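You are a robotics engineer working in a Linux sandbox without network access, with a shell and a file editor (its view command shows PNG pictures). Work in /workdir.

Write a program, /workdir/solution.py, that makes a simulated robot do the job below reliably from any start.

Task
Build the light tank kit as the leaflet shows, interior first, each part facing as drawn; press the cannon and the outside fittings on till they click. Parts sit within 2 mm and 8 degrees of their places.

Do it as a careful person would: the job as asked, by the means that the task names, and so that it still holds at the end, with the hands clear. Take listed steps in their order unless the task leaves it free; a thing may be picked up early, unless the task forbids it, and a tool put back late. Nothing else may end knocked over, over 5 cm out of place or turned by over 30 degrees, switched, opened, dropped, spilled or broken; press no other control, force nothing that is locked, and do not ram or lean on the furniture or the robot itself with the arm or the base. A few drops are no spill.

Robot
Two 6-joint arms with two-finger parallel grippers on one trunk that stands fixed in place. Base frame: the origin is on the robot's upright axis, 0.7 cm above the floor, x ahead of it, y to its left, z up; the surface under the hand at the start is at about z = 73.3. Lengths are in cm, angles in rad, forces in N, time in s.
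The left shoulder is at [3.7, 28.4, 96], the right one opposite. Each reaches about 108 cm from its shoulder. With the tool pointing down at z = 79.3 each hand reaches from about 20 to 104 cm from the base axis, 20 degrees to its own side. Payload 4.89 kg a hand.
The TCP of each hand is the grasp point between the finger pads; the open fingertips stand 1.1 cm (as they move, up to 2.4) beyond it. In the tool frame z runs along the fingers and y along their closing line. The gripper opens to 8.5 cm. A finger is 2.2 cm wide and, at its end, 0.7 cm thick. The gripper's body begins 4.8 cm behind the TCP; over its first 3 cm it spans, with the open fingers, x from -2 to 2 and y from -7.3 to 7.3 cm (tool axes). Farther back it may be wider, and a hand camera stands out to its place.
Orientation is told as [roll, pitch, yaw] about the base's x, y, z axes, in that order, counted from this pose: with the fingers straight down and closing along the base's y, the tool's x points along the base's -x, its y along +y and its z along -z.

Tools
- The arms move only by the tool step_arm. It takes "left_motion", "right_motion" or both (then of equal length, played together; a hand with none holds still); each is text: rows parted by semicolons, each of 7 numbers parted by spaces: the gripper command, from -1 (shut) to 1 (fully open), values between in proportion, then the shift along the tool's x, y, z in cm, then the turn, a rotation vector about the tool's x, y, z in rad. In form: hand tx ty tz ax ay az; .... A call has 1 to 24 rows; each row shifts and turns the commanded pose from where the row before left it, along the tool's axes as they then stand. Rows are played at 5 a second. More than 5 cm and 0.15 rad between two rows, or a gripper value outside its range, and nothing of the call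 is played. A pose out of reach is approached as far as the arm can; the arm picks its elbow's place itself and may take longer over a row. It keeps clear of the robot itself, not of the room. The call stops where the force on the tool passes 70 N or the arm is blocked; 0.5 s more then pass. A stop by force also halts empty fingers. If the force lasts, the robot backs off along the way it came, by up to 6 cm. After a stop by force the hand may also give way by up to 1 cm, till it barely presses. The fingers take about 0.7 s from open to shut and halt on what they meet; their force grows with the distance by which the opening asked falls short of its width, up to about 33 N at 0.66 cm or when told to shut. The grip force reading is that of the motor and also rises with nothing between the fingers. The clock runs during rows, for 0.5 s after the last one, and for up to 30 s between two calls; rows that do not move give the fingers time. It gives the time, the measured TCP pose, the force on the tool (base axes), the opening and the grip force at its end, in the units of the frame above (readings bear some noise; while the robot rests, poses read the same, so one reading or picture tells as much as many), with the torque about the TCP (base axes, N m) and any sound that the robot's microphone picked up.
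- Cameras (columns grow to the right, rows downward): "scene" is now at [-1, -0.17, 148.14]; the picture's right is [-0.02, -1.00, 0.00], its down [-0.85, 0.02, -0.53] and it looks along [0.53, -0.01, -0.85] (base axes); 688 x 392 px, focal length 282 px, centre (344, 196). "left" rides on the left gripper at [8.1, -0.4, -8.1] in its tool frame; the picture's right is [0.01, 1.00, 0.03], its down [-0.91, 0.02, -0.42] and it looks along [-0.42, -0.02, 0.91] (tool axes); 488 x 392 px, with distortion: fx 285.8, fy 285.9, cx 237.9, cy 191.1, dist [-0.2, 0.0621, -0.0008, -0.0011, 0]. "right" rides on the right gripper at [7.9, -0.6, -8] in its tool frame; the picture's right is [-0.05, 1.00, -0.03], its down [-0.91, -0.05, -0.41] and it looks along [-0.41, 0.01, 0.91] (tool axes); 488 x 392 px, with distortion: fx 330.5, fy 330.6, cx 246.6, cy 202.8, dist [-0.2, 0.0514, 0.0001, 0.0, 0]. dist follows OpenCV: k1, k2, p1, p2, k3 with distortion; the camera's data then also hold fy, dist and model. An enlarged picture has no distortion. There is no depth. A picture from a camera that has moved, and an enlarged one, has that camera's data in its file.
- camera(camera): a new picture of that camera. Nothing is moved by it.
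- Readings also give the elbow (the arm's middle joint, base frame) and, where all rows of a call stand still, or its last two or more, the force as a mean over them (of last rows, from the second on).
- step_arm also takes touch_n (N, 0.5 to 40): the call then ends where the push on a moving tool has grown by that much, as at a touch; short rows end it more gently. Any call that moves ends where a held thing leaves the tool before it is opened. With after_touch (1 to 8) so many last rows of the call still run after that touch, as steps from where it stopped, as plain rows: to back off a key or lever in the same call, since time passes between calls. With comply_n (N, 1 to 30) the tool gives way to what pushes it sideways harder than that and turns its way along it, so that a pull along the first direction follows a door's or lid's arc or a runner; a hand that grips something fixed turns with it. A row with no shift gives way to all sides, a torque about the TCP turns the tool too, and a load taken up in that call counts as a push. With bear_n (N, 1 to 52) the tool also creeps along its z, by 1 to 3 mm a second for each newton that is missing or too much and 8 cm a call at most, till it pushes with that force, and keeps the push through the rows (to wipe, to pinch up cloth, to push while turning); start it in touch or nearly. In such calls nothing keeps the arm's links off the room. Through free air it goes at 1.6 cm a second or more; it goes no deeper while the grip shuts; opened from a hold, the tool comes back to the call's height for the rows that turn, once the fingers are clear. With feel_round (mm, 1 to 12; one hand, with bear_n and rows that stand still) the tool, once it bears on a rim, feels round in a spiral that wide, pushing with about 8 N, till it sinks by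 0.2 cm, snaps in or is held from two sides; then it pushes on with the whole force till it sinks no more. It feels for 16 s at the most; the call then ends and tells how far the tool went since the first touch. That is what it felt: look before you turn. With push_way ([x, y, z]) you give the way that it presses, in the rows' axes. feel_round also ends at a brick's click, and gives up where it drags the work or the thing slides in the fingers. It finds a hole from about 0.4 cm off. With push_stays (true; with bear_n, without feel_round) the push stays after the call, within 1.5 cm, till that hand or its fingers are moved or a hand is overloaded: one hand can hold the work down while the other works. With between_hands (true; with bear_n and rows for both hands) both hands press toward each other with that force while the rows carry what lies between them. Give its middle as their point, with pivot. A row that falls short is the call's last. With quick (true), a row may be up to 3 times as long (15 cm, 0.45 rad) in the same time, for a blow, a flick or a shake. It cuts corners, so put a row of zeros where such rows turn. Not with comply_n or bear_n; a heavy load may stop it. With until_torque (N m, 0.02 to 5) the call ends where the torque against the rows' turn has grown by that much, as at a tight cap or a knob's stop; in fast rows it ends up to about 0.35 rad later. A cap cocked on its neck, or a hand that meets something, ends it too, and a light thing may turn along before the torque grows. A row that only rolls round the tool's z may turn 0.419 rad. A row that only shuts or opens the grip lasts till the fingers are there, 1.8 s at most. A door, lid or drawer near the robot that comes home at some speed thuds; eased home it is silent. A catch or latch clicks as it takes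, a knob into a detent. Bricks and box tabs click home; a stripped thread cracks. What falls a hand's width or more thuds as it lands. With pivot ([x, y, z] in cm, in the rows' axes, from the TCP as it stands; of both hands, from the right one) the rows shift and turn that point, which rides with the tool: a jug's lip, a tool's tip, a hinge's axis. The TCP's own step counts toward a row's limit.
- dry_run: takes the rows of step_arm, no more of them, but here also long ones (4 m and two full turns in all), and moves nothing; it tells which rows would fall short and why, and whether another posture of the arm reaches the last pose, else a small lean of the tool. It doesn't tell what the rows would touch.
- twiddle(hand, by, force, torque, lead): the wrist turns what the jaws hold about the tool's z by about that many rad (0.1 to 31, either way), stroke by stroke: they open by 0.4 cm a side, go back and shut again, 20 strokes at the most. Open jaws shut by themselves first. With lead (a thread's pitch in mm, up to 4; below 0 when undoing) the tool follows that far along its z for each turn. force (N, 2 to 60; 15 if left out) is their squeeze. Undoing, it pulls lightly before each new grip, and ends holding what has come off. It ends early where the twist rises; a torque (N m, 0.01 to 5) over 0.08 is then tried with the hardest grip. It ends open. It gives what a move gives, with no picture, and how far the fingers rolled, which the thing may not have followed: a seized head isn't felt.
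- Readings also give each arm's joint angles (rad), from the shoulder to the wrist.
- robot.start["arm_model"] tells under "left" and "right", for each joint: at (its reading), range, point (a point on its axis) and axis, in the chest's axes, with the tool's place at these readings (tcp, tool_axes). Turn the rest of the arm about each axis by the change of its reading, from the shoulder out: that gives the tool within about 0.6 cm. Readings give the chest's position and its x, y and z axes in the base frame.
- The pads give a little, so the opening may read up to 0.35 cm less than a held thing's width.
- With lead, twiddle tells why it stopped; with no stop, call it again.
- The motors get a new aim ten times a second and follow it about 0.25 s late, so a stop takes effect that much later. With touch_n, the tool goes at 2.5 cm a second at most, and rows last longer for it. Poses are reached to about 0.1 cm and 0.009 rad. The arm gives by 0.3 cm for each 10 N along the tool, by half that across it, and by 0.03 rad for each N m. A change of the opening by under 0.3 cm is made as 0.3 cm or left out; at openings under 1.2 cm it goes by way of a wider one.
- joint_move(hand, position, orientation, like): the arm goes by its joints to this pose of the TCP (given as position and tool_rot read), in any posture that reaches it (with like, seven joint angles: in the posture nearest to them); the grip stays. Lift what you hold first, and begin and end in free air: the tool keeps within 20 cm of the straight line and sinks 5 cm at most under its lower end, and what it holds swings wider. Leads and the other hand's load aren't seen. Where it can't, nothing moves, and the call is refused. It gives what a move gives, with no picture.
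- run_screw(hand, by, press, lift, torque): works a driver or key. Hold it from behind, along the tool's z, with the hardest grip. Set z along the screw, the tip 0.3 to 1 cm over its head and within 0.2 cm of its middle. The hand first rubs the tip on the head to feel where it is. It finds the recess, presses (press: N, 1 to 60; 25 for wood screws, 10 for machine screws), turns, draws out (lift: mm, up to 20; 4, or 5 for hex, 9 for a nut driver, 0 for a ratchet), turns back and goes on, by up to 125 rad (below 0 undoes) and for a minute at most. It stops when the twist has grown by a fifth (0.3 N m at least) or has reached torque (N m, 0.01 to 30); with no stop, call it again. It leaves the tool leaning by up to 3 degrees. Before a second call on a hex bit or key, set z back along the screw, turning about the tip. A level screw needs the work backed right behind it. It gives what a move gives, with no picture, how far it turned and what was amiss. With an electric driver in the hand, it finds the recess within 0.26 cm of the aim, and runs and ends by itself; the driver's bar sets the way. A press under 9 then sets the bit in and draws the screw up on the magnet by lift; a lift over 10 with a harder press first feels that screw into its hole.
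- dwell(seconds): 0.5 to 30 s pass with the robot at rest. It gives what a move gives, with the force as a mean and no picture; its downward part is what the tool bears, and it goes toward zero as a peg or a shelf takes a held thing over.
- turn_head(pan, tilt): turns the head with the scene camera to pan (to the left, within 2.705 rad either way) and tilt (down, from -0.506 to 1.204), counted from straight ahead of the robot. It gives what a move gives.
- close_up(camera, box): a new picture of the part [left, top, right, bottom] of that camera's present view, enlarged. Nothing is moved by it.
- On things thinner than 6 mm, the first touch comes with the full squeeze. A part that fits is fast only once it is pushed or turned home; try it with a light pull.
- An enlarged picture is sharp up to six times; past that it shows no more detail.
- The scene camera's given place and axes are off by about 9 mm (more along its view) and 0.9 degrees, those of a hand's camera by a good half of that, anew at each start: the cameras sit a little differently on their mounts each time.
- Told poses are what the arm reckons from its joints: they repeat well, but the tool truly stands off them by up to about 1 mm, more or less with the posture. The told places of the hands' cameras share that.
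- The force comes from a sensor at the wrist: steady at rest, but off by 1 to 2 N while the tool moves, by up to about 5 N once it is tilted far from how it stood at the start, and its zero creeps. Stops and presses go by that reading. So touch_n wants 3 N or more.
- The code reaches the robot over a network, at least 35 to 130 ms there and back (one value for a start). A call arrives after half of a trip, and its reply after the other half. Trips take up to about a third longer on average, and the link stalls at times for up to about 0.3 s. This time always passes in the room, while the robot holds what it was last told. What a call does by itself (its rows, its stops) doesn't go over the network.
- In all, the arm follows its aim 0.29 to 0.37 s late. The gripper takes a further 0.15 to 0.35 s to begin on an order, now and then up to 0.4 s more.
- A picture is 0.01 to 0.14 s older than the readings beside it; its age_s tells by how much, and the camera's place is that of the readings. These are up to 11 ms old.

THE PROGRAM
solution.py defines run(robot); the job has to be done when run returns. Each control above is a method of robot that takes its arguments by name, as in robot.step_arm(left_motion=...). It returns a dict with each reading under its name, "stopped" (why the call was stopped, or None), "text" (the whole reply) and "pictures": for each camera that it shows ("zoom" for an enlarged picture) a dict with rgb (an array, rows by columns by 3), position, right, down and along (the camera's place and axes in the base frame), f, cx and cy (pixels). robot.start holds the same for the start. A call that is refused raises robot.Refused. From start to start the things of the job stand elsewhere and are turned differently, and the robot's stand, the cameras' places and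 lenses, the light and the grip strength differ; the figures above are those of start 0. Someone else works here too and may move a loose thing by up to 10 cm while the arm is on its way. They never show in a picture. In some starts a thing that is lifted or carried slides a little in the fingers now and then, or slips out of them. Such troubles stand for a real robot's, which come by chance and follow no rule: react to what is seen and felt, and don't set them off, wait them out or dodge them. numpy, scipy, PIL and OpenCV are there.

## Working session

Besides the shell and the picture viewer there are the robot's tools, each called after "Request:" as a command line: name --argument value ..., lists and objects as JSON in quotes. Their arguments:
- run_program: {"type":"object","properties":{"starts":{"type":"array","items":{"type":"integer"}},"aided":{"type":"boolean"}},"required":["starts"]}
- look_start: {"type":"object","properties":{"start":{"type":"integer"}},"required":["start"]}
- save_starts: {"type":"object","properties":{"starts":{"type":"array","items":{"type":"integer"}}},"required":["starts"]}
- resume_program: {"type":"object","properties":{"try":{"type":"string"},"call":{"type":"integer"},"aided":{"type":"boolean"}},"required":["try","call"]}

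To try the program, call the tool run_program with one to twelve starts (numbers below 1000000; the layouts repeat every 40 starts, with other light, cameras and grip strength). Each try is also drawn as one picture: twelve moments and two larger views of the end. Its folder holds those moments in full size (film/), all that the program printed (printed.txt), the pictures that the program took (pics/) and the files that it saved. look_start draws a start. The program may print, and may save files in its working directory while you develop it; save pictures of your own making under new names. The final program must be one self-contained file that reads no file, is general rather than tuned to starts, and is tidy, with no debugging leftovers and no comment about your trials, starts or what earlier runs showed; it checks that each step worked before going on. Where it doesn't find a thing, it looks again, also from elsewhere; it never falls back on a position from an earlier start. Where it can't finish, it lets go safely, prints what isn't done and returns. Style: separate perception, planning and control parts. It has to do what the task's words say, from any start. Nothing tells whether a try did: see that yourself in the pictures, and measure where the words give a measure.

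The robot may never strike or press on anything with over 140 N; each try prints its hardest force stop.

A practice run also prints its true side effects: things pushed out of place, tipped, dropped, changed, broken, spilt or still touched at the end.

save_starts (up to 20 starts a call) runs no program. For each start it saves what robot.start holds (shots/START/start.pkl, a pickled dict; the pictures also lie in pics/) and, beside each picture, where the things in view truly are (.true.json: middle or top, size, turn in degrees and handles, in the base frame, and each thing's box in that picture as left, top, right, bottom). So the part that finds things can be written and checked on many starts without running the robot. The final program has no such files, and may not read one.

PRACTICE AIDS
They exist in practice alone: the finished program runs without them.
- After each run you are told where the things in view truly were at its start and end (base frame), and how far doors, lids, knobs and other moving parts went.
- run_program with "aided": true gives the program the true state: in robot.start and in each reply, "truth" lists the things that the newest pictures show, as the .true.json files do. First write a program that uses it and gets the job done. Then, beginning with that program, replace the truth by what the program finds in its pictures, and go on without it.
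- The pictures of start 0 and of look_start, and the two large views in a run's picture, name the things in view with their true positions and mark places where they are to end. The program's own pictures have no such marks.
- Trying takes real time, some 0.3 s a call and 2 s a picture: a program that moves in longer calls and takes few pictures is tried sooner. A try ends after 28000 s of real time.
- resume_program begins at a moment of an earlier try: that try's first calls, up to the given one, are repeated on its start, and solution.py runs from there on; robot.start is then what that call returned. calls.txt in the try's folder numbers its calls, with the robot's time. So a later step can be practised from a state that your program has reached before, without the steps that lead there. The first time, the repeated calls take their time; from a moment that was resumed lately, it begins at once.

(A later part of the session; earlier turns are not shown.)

Request:
run_program --starts '[2,3,8,17,1,27,39,22,9]' --aided true

```text
start 2: the program ran to its end; ended at 1459 s after 676 calls; force stops 0; side effects: tk cupola is still touched; picture: runs/014_start2/film.png
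truly, at the start (base frame, cm): tank lower hull middle [72.4, -1.9, 78.2], turned -107.0 degrees; model gearbox middle [76.9, 28.0, 77.4], turned -106.0 degrees; model seat middle [59.1, -8.9, 77.6], turned -63.0 degrees; shell bin middle [72.4, -37.2, 77.5], turned -99.0 degrees; model engine middle [80.0, -17.0, 77.5], turned -52.0 degrees; model radiator middle [80.4, 34.6, 77.5], turned -10.0 degrees; model fuel cell middle [86.7, -39.9, 75.7], turned -54.0 degrees; tank nose deck middle [55.8, -39.0, 76.8], turned 93.0 degrees; tank turret deck middle [72.9, -46.3, 76.1], turned 70.0 degrees; tank grille deck middle [68.4, 31.4, 76.7], turned 117.0 degrees; tank exhaust deck middle [69.7, 22.6, 77.0], turned -67.0 degrees; tank turret middle [56.5, -26.0, 77.4], turned -89.0 degrees; model cannon middle [58.5, 20.5, 76.6], turned 97.0 degrees; tank cupola middle [58.1, 36.2, 76.6], turned 38.0 degrees; model searchlight middle [65.6, -26.8, 76.4], turned -48.0 degrees; round tank hatch middle [78.0, 15.6, 76.4], turned 112.0 degrees
truly, at the end (base frame, cm): tank lower hull middle [72.1, -1.8, 78.2], turned -107.0 degrees; model gearbox middle [69.6, -9.8, 79.0], turned 73.0 degrees; model seat middle [70.5, -6.7, 79.2], turned -107.0 degrees; model engine middle [73.3, 2.0, 79.1], turned 72.0 degrees; model radiator middle [74.4, 5.4, 79.1], turned -108.0 degrees; tank nose deck middle [69.7, -9.4, 81.3], turned -107.0 degrees; tank turret deck middle [71.4, -3.8, 81.3], turned -107.0 degrees; tank grille deck middle [73.1, 1.5, 81.0], turned -107.0 degrees; tank exhaust deck middle [74.8, 6.6, 81.4], turned -107.0 degrees; tank turret middle [55.9, -17.4, 77.4], turned -91.0 degrees; model cannon middle [55.8, -24.1, 77.3], turned -91.0 degrees; tank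 cupola middle [56.8, -15.3, 79.3], turned 44.0 degrees; model searchlight middle [54.2, -17.6, 79.5], turned -90.0 degrees; round tank hatch middle [78.1, 15.6, 76.4], turned 112.0 degrees; model locker middle [78.6, 21.6, 76.6], turned 104.0 degrees; model fuel drum middle [49.3, 3.2, 76.1], turned 75.0 degrees
Stopped: the cupola could not be built in. Parts not built in: cupola, hatch, crate, crate, drum, dr

start 3: the program ran to its end; ended at 1101 s after 466 calls; force stops 0; side effects: none; picture: runs/014_start3/film.png
truly, at the start (base frame, cm): tank lower hull middle [69.9, -3.7, 77.5], turned -84.0 degrees; model gearbox middle [80.6, 24.6, 76.7], turned 93.0 degrees; model seat middle [59.7, 28.1, 76.9], turned -75.0 degrees; shell bin middle [78.4, -35.9, 76.8], turned -143.0 degrees; model engine middle [78.7, -42.6, 76.7], turned -110.0 degrees; model radiator middle [80.5, 30.3, 76.7], turned -90.0 degrees; model fuel cell middle [83.5, -38.1, 76.3], turned 62.0 degrees; tank nose deck middle [71.7, 26.1, 76.2], turned 69.0 degrees; tank turret deck middle [67.4, -38.9, 76.2], turned 91.0 degrees; tank grille deck middle [69.6, 17.6, 75.9], turned -105.0 degrees; tank exhaust deck middle [71.6, -25.5, 76.2], turned 39.0 degrees; tank turret middle [57.6, -30.1, 76.6], turned 108.0 degrees; model cannon middle [61.4, 17.5, 75.9], turned 90.0 degrees; tank cupola middle [56.1, 20.4, 75.7], turned -163.0 degrees; model searchlight middle [59.9, -48.2, 75.1], turned -140.0 degrees; round tank hatch middle [56.7, 13.4, 75.6], turned 55.0 degrees
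truly, at the end (base frame, cm): tank lower hull middle [70.0, -3.7, 77.5], turned -84.0 degrees; model gearbox middle [70.9, -12.5, 78.4], turned 96.0 degrees; model seat middle [70.6, -9.2, 78.5], turned -83.0 degrees; model engine middle [69.5, 0.4, 78.4], turned -84.0 degrees; model radiator middle [69.0, 4.2, 78.4], turned 96.0 degrees; tank nose deck middle [70.9, -12.0, 80.8], turned -84.0 degrees; tank turret deck middle [70.2, -5.9, 80.8], turned -83.0 degrees; tank grille deck middle [69.6, -0.1, 80.5], turned -83.0 degrees; tank exhaust deck middle [68.9, 5.6, 80.9], turned -84.0 degrees; tank turret middle [70.4, -7.0, 83.2], turned -83.0 degrees; model cannon middle [71.3, -14.0, 83.0], turned -82.0 degrees; tank cupola middle [71.1, -4.6, 85.1], turned -128.0 degrees; model searchlight middle [68.7, -7.4, 85.4], turned -83.0 degrees; round tank hatch middle [74.0, -12.2, 82.1], turned 23.0 degrees; model locker middle [76.3, -5.2, 80.4], turned -84.0 degrees; model fuel drum middle [75.0, 5.6, 80.9], turned 97.0 degrees

start 8: the program ran to its end; ended at 1071 s after 490 calls; force stops 0; side effects: none; picture: runs/014_start8/film.png
truly, at the start (base frame, cm): tank lower hull middle [67.3, -24.5, 77.0], turned -87.0 degrees; model gearbox middle [80.1, 2.4, 76.2], turned 85.0 degrees; model seat middle [53.7, -21.0, 76.3], turned 54.0 degrees; shell bin middle [74.5, -45.9, 76.3], turned -116.0 degrees; model engine middle [68.7, -72.0, 75.4], turned -115.0 degrees; model radiator middle [68.1, -43.6, 76.2], turned -105.0 degrees; model fuel cell middle [78.3, 9.4, 76.2], turned -15.0 degrees; tank nose deck middle [52.2, -65.6, 75.2], turned -99.0 degrees; tank turret deck middle [69.6, -3.5, 75.6], turned -95.0 degrees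; tank grille deck middle [66.5, -51.5, 75.3], turned 85.0 degrees; tank exhaust deck middle [70.0, 5.6, 75.7], turned -95.0 degrees; tank turret middle [53.3, -48.5, 76.1], turned 11.0 degrees; model cannon middle [57.9, -4.2, 75.3], turned 93.0 degrees; tank cupola middle [52.8, -36.2, 75.2], turned 128.0 degrees; model searchlight middle [59.0, -42.0, 75.1], turned -58.0 degrees; round tank hatch middle [55.2, 2.2, 75.1], turned -82.0 degrees
truly, at the end (base frame, cm): tank lower hull middle [67.2, -24.5, 77.0], turned -87.0 degrees; model gearbox middle [67.7, -33.3, 77.8], turned -86.0 degrees; model seat middle [67.6, -29.9, 78.0], turned -87.0 degrees; model fuel cell middle [66.6, -14.3, 77.8], turned -87.0 degrees; tank nose deck middle [67.8, -32.9, 80.3], turned -86.0 degrees; tank turret deck middle [67.4, -26.6, 80.3], turned -87.0 degrees; tank grille deck middle [67.0, -20.7, 79.9], turned -87.0 degrees; tank exhaust deck middle [66.7, -15.1, 80.3], turned -87.0 degrees; tank turret middle [67.5, -27.8, 82.6], turned -87.0 degrees; model cannon middle [67.9, -34.8, 82.5], turned -87.0 degrees; tank cupola middle [68.3, -25.4, 84.6], turned 139.0 degrees; model searchlight middle [65.7, -28.1, 84.8], turned -87.0 degrees; round tank hatch middle [70.9, -33.2, 81.6], turned -114.0 degrees; model locker middle [73.5, -26.3, 79.9], turned -86.0 degrees; model fuel drum middle [60.6, -16.1, 80.3], turned 93.0 degrees; model locker middle [61.3, -27.0, 79.9], turned 94.0 degrees

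start 17: the program ran to its end; ended at 1210 s after 565 calls; force stops 0; side effects: none; picture: runs/014_start17/film.png
truly, at the start (base frame, cm): tank lower hull middle [50.1, -10.6, 78.1], turned -112.0 degrees; model gearbox middle [59.0, 18.5, 77.4], turned -95.0 degrees; model seat middle [37.6, 23.3, 77.5], turned -29.0 degrees; shell bin middle [58.1, -30.8, 77.5], turned -180.0 degrees; model engine middle [44.1, -51.5, 76.6], turned -60.0 degrees; model radiator middle [59.3, 24.2, 77.4], turned 178.0 degrees; model fuel cell middle [33.9, -42.1, 77.4], turned 113.0 degrees; tank nose deck middle [47.3, -42.1, 76.9], turned 48.0 degrees; tank turret deck middle [49.5, -31.8, 76.9], turned 100.0 degrees; tank grille deck middle [51.3, 20.6, 76.6], turned 87.0 degrees; tank exhaust deck middle [50.8, 11.7, 76.9], turned 102.0 degrees; tank turret middle [38.4, -30.1, 77.3], turned 66.0 degrees; model cannon middle [41.7, 9.9, 76.6], turned -108.0 degrees; tank cupola middle [53.5, 5.3, 76.5], turned -20.0 degrees; model searchlight middle [53.6, -50.8, 75.5], turned -109.0 degrees; round tank hatch middle [66.2, 30.3, 75.5], turned 86.0 degrees
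truly, at the end (base frame, cm): tank lower hull middle [50.0, -10.6, 78.1], turned -112.0 degrees; model gearbox middle [47.0, -18.2, 78.9], turned -112.0 degrees; model engine middle [51.5, -6.9, 79.0], turned 69.0 degrees; model radiator middle [52.8, -3.7, 79.0], turned 69.0 degrees; tank nose deck middle [47.2, -17.8, 81.2], turned -112.0 degrees; tank turret deck middle [49.3, -12.5, 81.2], turned -112.0 degrees; tank grille deck middle [51.3, -7.4, 80.9], turned -112.0 degrees; tank exhaust deck middle [53.3, -2.6, 81.2], turned -112.0 degrees; tank turret middle [49.0, -13.4, 83.4], turned -111.0 degrees; model cannon middle [46.6, -19.6, 83.2], turned -111.0 degrees; tank cupola middle [50.6, -11.8, 85.2], turned 69.0 degrees; model searchlight middle [47.4, -13.0, 85.4], turned -111.0 degrees; round tank hatch middle [49.6, -19.3, 82.4], turned 26.0 degrees; model locker middle [54.5, -14.6, 80.8], turned 69.0 degrees; model fuel drum middle [47.8, -1.0, 81.2], turned 68.0 degrees; model locker middle [44.0, -10.4, 80.8], turned -112.0 degrees

start 1: the program ran to its end; ended at 1603 s after 708 calls; force stops 0; side effects: none; picture: runs/014_start1/film.png
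truly, at the start (base frame, cm): tank lower hull middle [79.9, -3.1, 77.9], turned -89.0 degrees; model gearbox middle [86.4, 29.0, 77.2], turned -171.0 degrees; model seat middle [60.6, 15.5, 77.3], turned 88.0 degrees; shell bin middle [77.1, -32.9, 77.3], turned -61.0 degrees; model engine middle [90.1, -21.6, 77.2], turned -168.0 degrees; model radiator middle [78.2, -18.0, 77.2], turned -29.0 degrees; model fuel cell middle [91.7, -15.6, 77.2], turned -64.0 degrees; tank nose deck middle [86.4, -43.4, 76.3], turned -134.0 degrees; tank turret deck middle [77.3, 20.4, 76.7], turned 94.0 degrees; tank grille deck middle [73.3, 28.4, 76.4], turned 77.0 degrees; tank exhaust deck middle [80.9, -26.7, 76.8], turned -91.0 degrees; tank turret middle [66.1, -25.0, 77.1], turned 102.0 degrees; model cannon middle [68.6, 19.0, 76.4], turned -98.0 degrees; tank cupola middle [65.3, 31.1, 76.3], turned 121.0 degrees; model searchlight middle [96.5, -42.9, 75.3], turned -99.0 degrees; round tank hatch middle [87.0, 17.5, 76.1], turned 124.0 degrees
truly, at the end (base frame, cm): tank lower hull middle [80.1, -3.0, 77.9], turned -90.0 degrees; model gearbox middle [80.2, -11.2, 78.7], turned 90.0 degrees; model seat middle [80.2, -8.1, 78.9], turned -90.0 degrees; model engine middle [80.1, 0.8, 78.8], turned -89.0 degrees; model radiator middle [80.0, 4.3, 78.8], turned 91.0 degrees; tank nose deck middle [80.2, -10.8, 81.0], turned -89.0 degrees; tank turret deck middle [80.1, -5.1, 80.9], turned -89.0 degrees; tank grille deck middle [80.1, 0.4, 80.7], turned -89.0 degrees; tank exhaust deck middle [80.0, 5.5, 81.0], turned -89.0 degrees; tank turret middle [80.2, -6.1, 83.1], turned -89.0 degrees; model cannon middle [80.3, -12.7, 83.0], turned -89.0 degrees; tank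 cupola middle [81.0, -4.0, 84.9], turned 136.0 degrees; model searchlight middle [78.5, -6.4, 85.2], turned -89.0 degrees; round tank hatch middle [83.0, -11.3, 82.2], turned 93.0 degrees; model locker middle [85.8, -5.0, 80.6], turned -90.0 degrees; model fuel drum middle [74.4, 5.0, 81.0], turned 90.0 degrees

start 27: the program ran to its end; ended at 1308 s after 573 calls; force stops 0; side effects: none; picture: runs/014_start27/film.png
truly, at the start (base frame, cm): tank lower hull middle [76.1, 19.1, 77.7], turned -49.0 degrees; model gearbox middle [63.4, 39.8, 77.0], turned 105.0 degrees; model seat middle [41.1, 38.1, 76.2], turned -13.0 degrees; shell bin middle [96.2, -1.4, 77.1], turned 119.0 degrees; model engine middle [94.5, -20.1, 77.0], turned -40.0 degrees; model radiator middle [66.1, 2.6, 77.0], turned 132.0 degrees; model fuel cell middle [56.2, 44.7, 77.0], turned -114.0 degrees; tank nose deck middle [103.8, -12.8, 76.5], turned 96.0 degrees; tank turret deck middle [86.0, -8.8, 76.5], turned 165.0 degrees; tank grille deck middle [58.1, 28.6, 76.2], turned -51.0 degrees; tank exhaust deck middle [52.2, 34.4, 76.5], turned 152.0 degrees; tank turret middle [74.3, -12.7, 76.9], turned -24.0 degrees; model cannon middle [51.4, 20.9, 76.2], turned -57.0 degrees; tank cupola middle [68.0, 41.2, 75.7], turned -124.0 degrees; model searchlight middle [89.9, -25.1, 76.0], turned -34.0 degrees; round tank hatch middle [59.2, 11.3, 75.9], turned 40.0 degrees
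truly, at the end (base frame, cm): tank lower hull middle [76.2, 19.1, 77.7], turned -49.0 degrees; model gearbox middle [81.6, 13.0, 78.5], turned 132.0 degrees; model seat middle [79.6, 15.3, 78.7], turned -48.0 degrees; model engine middle [73.6, 22.0, 78.6], turned -48.0 degrees; model radiator middle [71.3, 24.7, 78.6], turned 131.0 degrees; model fuel cell middle [70.0, 26.1, 78.5], turned 132.0 degrees; tank nose deck middle [81.3, 13.3, 80.7], turned -48.0 degrees; tank turret deck middle [77.5, 17.6, 80.7], turned -49.0 degrees; tank grille deck middle [73.9, 21.7, 80.5], turned -48.0 degrees; tank exhaust deck middle [70.5, 25.6, 80.8], turned -49.0 degrees; tank turret middle [78.2, 16.9, 82.9], turned -49.0 degrees; model cannon middle [82.5, 11.9, 82.8], turned -50.0 degrees; tank cupola middle [77.5, 19.0, 84.7], turned -138.0 degrees; model searchlight middle [77.1, 15.6, 85.0], turned -49.0 degrees; round tank hatch middle [83.8, 14.8, 82.0], turned 68.0 degrees; model locker middle [81.7, 21.3, 80.4], turned -49.0 degrees

start 39: the program ran to its end; ended at 1875 s after 849 calls; force stops 0; side effects: tk locker1 on the floor; picture: runs/014_start39/film.png
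truly, at the start (base frame, cm): tank lower hull middle [71.1, 1.4, 76.8], turned -44.0 degrees; model gearbox middle [60.9, 25.9, 76.0], turned -159.0 degrees; model seat middle [61.3, -9.3, 76.2], turned -154.0 degrees; shell bin middle [90.9, -37.4, 75.3], turned 121.0 degrees; model engine middle [94.1, -15.1, 76.1], turned 153.0 degrees; model radiator middle [90.8, -7.9, 76.1], turned -177.0 degrees; model fuel cell middle [57.2, 30.1, 76.0], turned 146.0 degrees; tank nose deck middle [95.9, -30.1, 75.4], turned 53.0 degrees; tank turret deck middle [78.2, -26.0, 75.6], turned 139.0 degrees; tank grille deck middle [57.9, 18.2, 75.3], turned 132.0 degrees; tank exhaust deck middle [85.0, -18.9, 75.6], turned 73.0 degrees; tank turret middle [52.2, 22.8, 76.0], turned 67.0 degrees; model cannon middle [53.0, 7.8, 75.3], turned 117.0 degrees; tank cupola middle [59.9, -2.4, 75.2], turned 138.0 degrees; model searchlight middle [105.7, -23.3, 74.6], turned 68.0 degrees; round tank hatch middle [61.2, 38.5, 74.2], turned 43.0 degrees
truly, at the end (base frame, cm): tank lower hull middle [71.1, 1.4, 76.8], turned -44.0 degrees; model gearbox middle [76.7, -4.0, 77.5], turned 136.0 degrees; model engine middle [68.4, 4.0, 77.6], turned 136.0 degrees; model radiator middle [66.0, 6.4, 77.6], turned 136.0 degrees; model fuel cell middle [64.7, 7.6, 77.5], turned 136.0 degrees; tank nose deck middle [76.5, -3.8, 79.7], turned -44.0 degrees; tank turret deck middle [72.6, 0.0, 79.7], turned -44.0 degrees; tank grille deck middle [68.8, 3.7, 79.4], turned -44.0 degrees; tank exhaust deck middle [65.2, 7.1, 79.7], turned -44.0 degrees; tank turret middle [73.3, -0.6, 81.8], turned -44.0 degrees; model cannon middle [77.8, -5.0, 81.6], turned -43.0 degrees; tank cupola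 middle [72.4, 1.4, 83.5], turned 46.0 degrees; model searchlight middle [72.3, -1.9, 83.7], turned -44.0 degrees; round tank hatch middle [78.7, -2.1, 80.8], turned 39.0 degrees; model locker middle [76.3, 3.9, 79.3], turned 136.0 degrees; model fuel drum middle [69.0, -20.3, 75.3], turned -3.0 degrees
 take_turn
    self.travel(idle, self.rests[idle.side])
    ~~~~~~~~~~~^^^^^^^^^^^^^^^^^^^^^^^^^^^^^
  File "solution.py", line 1970, in travel
    arrived = arm.follow(tools)
  File "solution.py", line 2246, in new
    r = old(*a, **k)
  File "solution.py", line 1785, in follow
    return self._play([step for step in steps if np.abs(step).max() > 1e-4] + [self.STILL] * rests, **options)
           ~~~~~~~~~~^^^^^^^^^^^^^^^^^^^^^^^^^^^^^^^^^^^^^^^^^^^^^^^^^^^^^^^^^^^^^^^^^^^^^^^^^^^^^^^^^^^^^^^^^
  File "solution.py", line 1775, in _play
    self.reading = self.robot.step_arm(**{f'{self.side}_motion': rows}, **options)
                   ~~~~~~~~~~~~~~~~~~~^^^^^^^^^^^^^^^^^^^^^^^^^^^^^^^^^^^

start 22: the program ran to its end; ended at 1219 s after 544 calls; force stops 0; side effects: none; picture: runs/014_start22/film.png
truly, at the start (base frame, cm): tank lower hull middle [46.2, -8.6, 76.6], turned -83.0 degrees; model gearbox middle [58.0, 18.9, 75.9], turned -93.0 degrees; model seat middle [41.7, 10.1, 76.0], turned 99.0 degrees; shell bin middle [33.2, -29.1, 76.0], turned -83.0 degrees; model engine middle [49.9, -29.6, 75.9], turned -105.0 degrees; model radiator middle [51.1, -21.7, 75.9], turned 112.0 degrees; model fuel cell middle [55.6, 24.8, 75.9], turned -89.0 degrees; tank nose deck middle [43.8, -37.3, 75.4], turned 17.0 degrees; tank turret deck middle [44.9, 22.9, 75.4], turned 73.0 degrees; tank grille deck middle [46.7, 14.6, 75.1], turned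 85.0 degrees; tank exhaust deck middle [42.2, -27.7, 75.5], turned -93.0 degrees; tank turret middle [40.5, -51.6, 75.0], turned 116.0 degrees; model cannon middle [38.5, 14.3, 75.1], turned -113.0 degrees; tank cupola middle [32.4, 26.2, 75.0], turned 167.0 degrees; model searchlight middle [24.2, -41.3, 74.1], turned 130.0 degrees; round tank hatch middle [61.3, 7.8, 74.1], turned -33.0 degrees
truly, at the end (base frame, cm): tank lower hull middle [46.2, -8.7, 76.6], turned -83.0 degrees; model gearbox middle [47.1, -16.4, 77.4], turned -83.0 degrees; model seat middle [46.8, -13.4, 77.5], turned -83.0 degrees; model fuel cell middle [45.1, 0.2, 77.4], turned -83.0 degrees; tank nose deck middle [47.1, -16.0, 79.5], turned -83.0 degrees; tank turret deck middle [46.5, -10.6, 79.5], turned -83.0 degrees; tank grille deck middle [45.8, -5.5, 79.2], turned -83.0 degrees; tank exhaust deck middle [45.2, -0.6, 79.5], turned -83.0 degrees; tank turret middle [46.6, -11.6, 81.6], turned -83.0 degrees; model cannon middle [47.3, -17.8, 81.4], turned -84.0 degrees; tank cupola middle [47.2, -9.5, 83.3], turned 96.0 degrees; model searchlight middle [45.1, -11.9, 83.5], turned -84.0 degrees; round tank hatch middle [49.8, -16.1, 80.6], turned -30.0 degrees; model locker middle [51.7, -9.9, 79.1], turned 97.0 degrees; model fuel drum middle [50.6, -0.4, 79.5], turned -83.0 degrees; model locker middle [41.1, -11.2, 79.1], turned -83.0 degrees

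start 9: the program ran to its end; ended at 1257 s after 553 calls; force stops 0; side effects: none; picture: runs/014_start9/film.png
truly, at the start (base frame, cm): tank lower hull middle [80.6, 8.0, 77.8], turned 100.0 degrees; model gearbox middle [82.4, 31.4, 76.9], turned 25.0 degrees; model seat middle [56.5, 29.5, 76.5], turned 177.0 degrees; shell bin middle [79.5, -38.1, 76.2], turned 162.0 degrees; model engine middle [87.0, -18.8, 77.0], turned 143.0 degrees; model radiator middle [64.9, -3.3, 77.0], turned 177.0 degrees; model fuel cell middle [84.4, 37.3, 76.9], turned -103.0 degrees; tank nose deck middle [77.6, -18.6, 76.4], turned -86.0 degrees; tank turret deck middle [89.8, -43.5, 75.5], turned -16.0 degrees; tank grille deck middle [77.1, -28.0, 76.1], turned 122.0 degrees; tank exhaust deck middle [74.8, 25.8, 76.5], turned 91.0 degrees; tank turret middle [73.9, 34.3, 76.8], turned -166.0 degrees; model cannon middle [66.9, 22.0, 76.1], turned 97.0 degrees; tank cupola middle [67.2, 6.7, 75.9], turned 118.0 degrees; model searchlight middle [69.7, -38.5, 75.4], turned -25.0 degrees; round tank hatch middle [57.1, 23.8, 74.9], turned 115.0 degrees
truly, at the end (base frame, cm): tank lower hull middle [80.5, 8.1, 77.8], turned 100.0 degrees; model gearbox middle [78.9, 16.9, 78.6], turned -80.0 degrees; model seat middle [79.5, 13.6, 78.8], turned 100.0 degrees; model engine middle [81.3, 3.9, 78.7], turned -79.0 degrees; model radiator middle [82.0, 0.1, 78.7], turned -79.0 degrees; model fuel cell middle [82.4, -1.9, 78.6], turned 100.0 degrees; tank nose deck middle [78.9, 16.5, 81.0], turned 100.0 degrees; tank turret deck middle [80.1, 10.3, 81.0], turned 101.0 degrees; tank grille deck middle [81.2, 4.5, 80.7], turned 100.0 degrees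; tank exhaust deck middle [82.2, -1.1, 81.1], turned 100.0 degrees; tank turret middle [79.9, 11.4, 83.4], turned 101.0 degrees; model cannon middle [78.6, 18.5, 83.3], turned 101.0 degrees; tank cupola middle [79.4, 9.0, 85.4], turned 147.0 degrees; model searchlight middle [81.6, 12.0, 85.7], turned 101.0 degrees; round tank hatch middle [75.8, 16.4, 82.4], turned 79.0 degrees; model locker middle [74.1, 9.2, 80.6], turned -80.0 degrees
```

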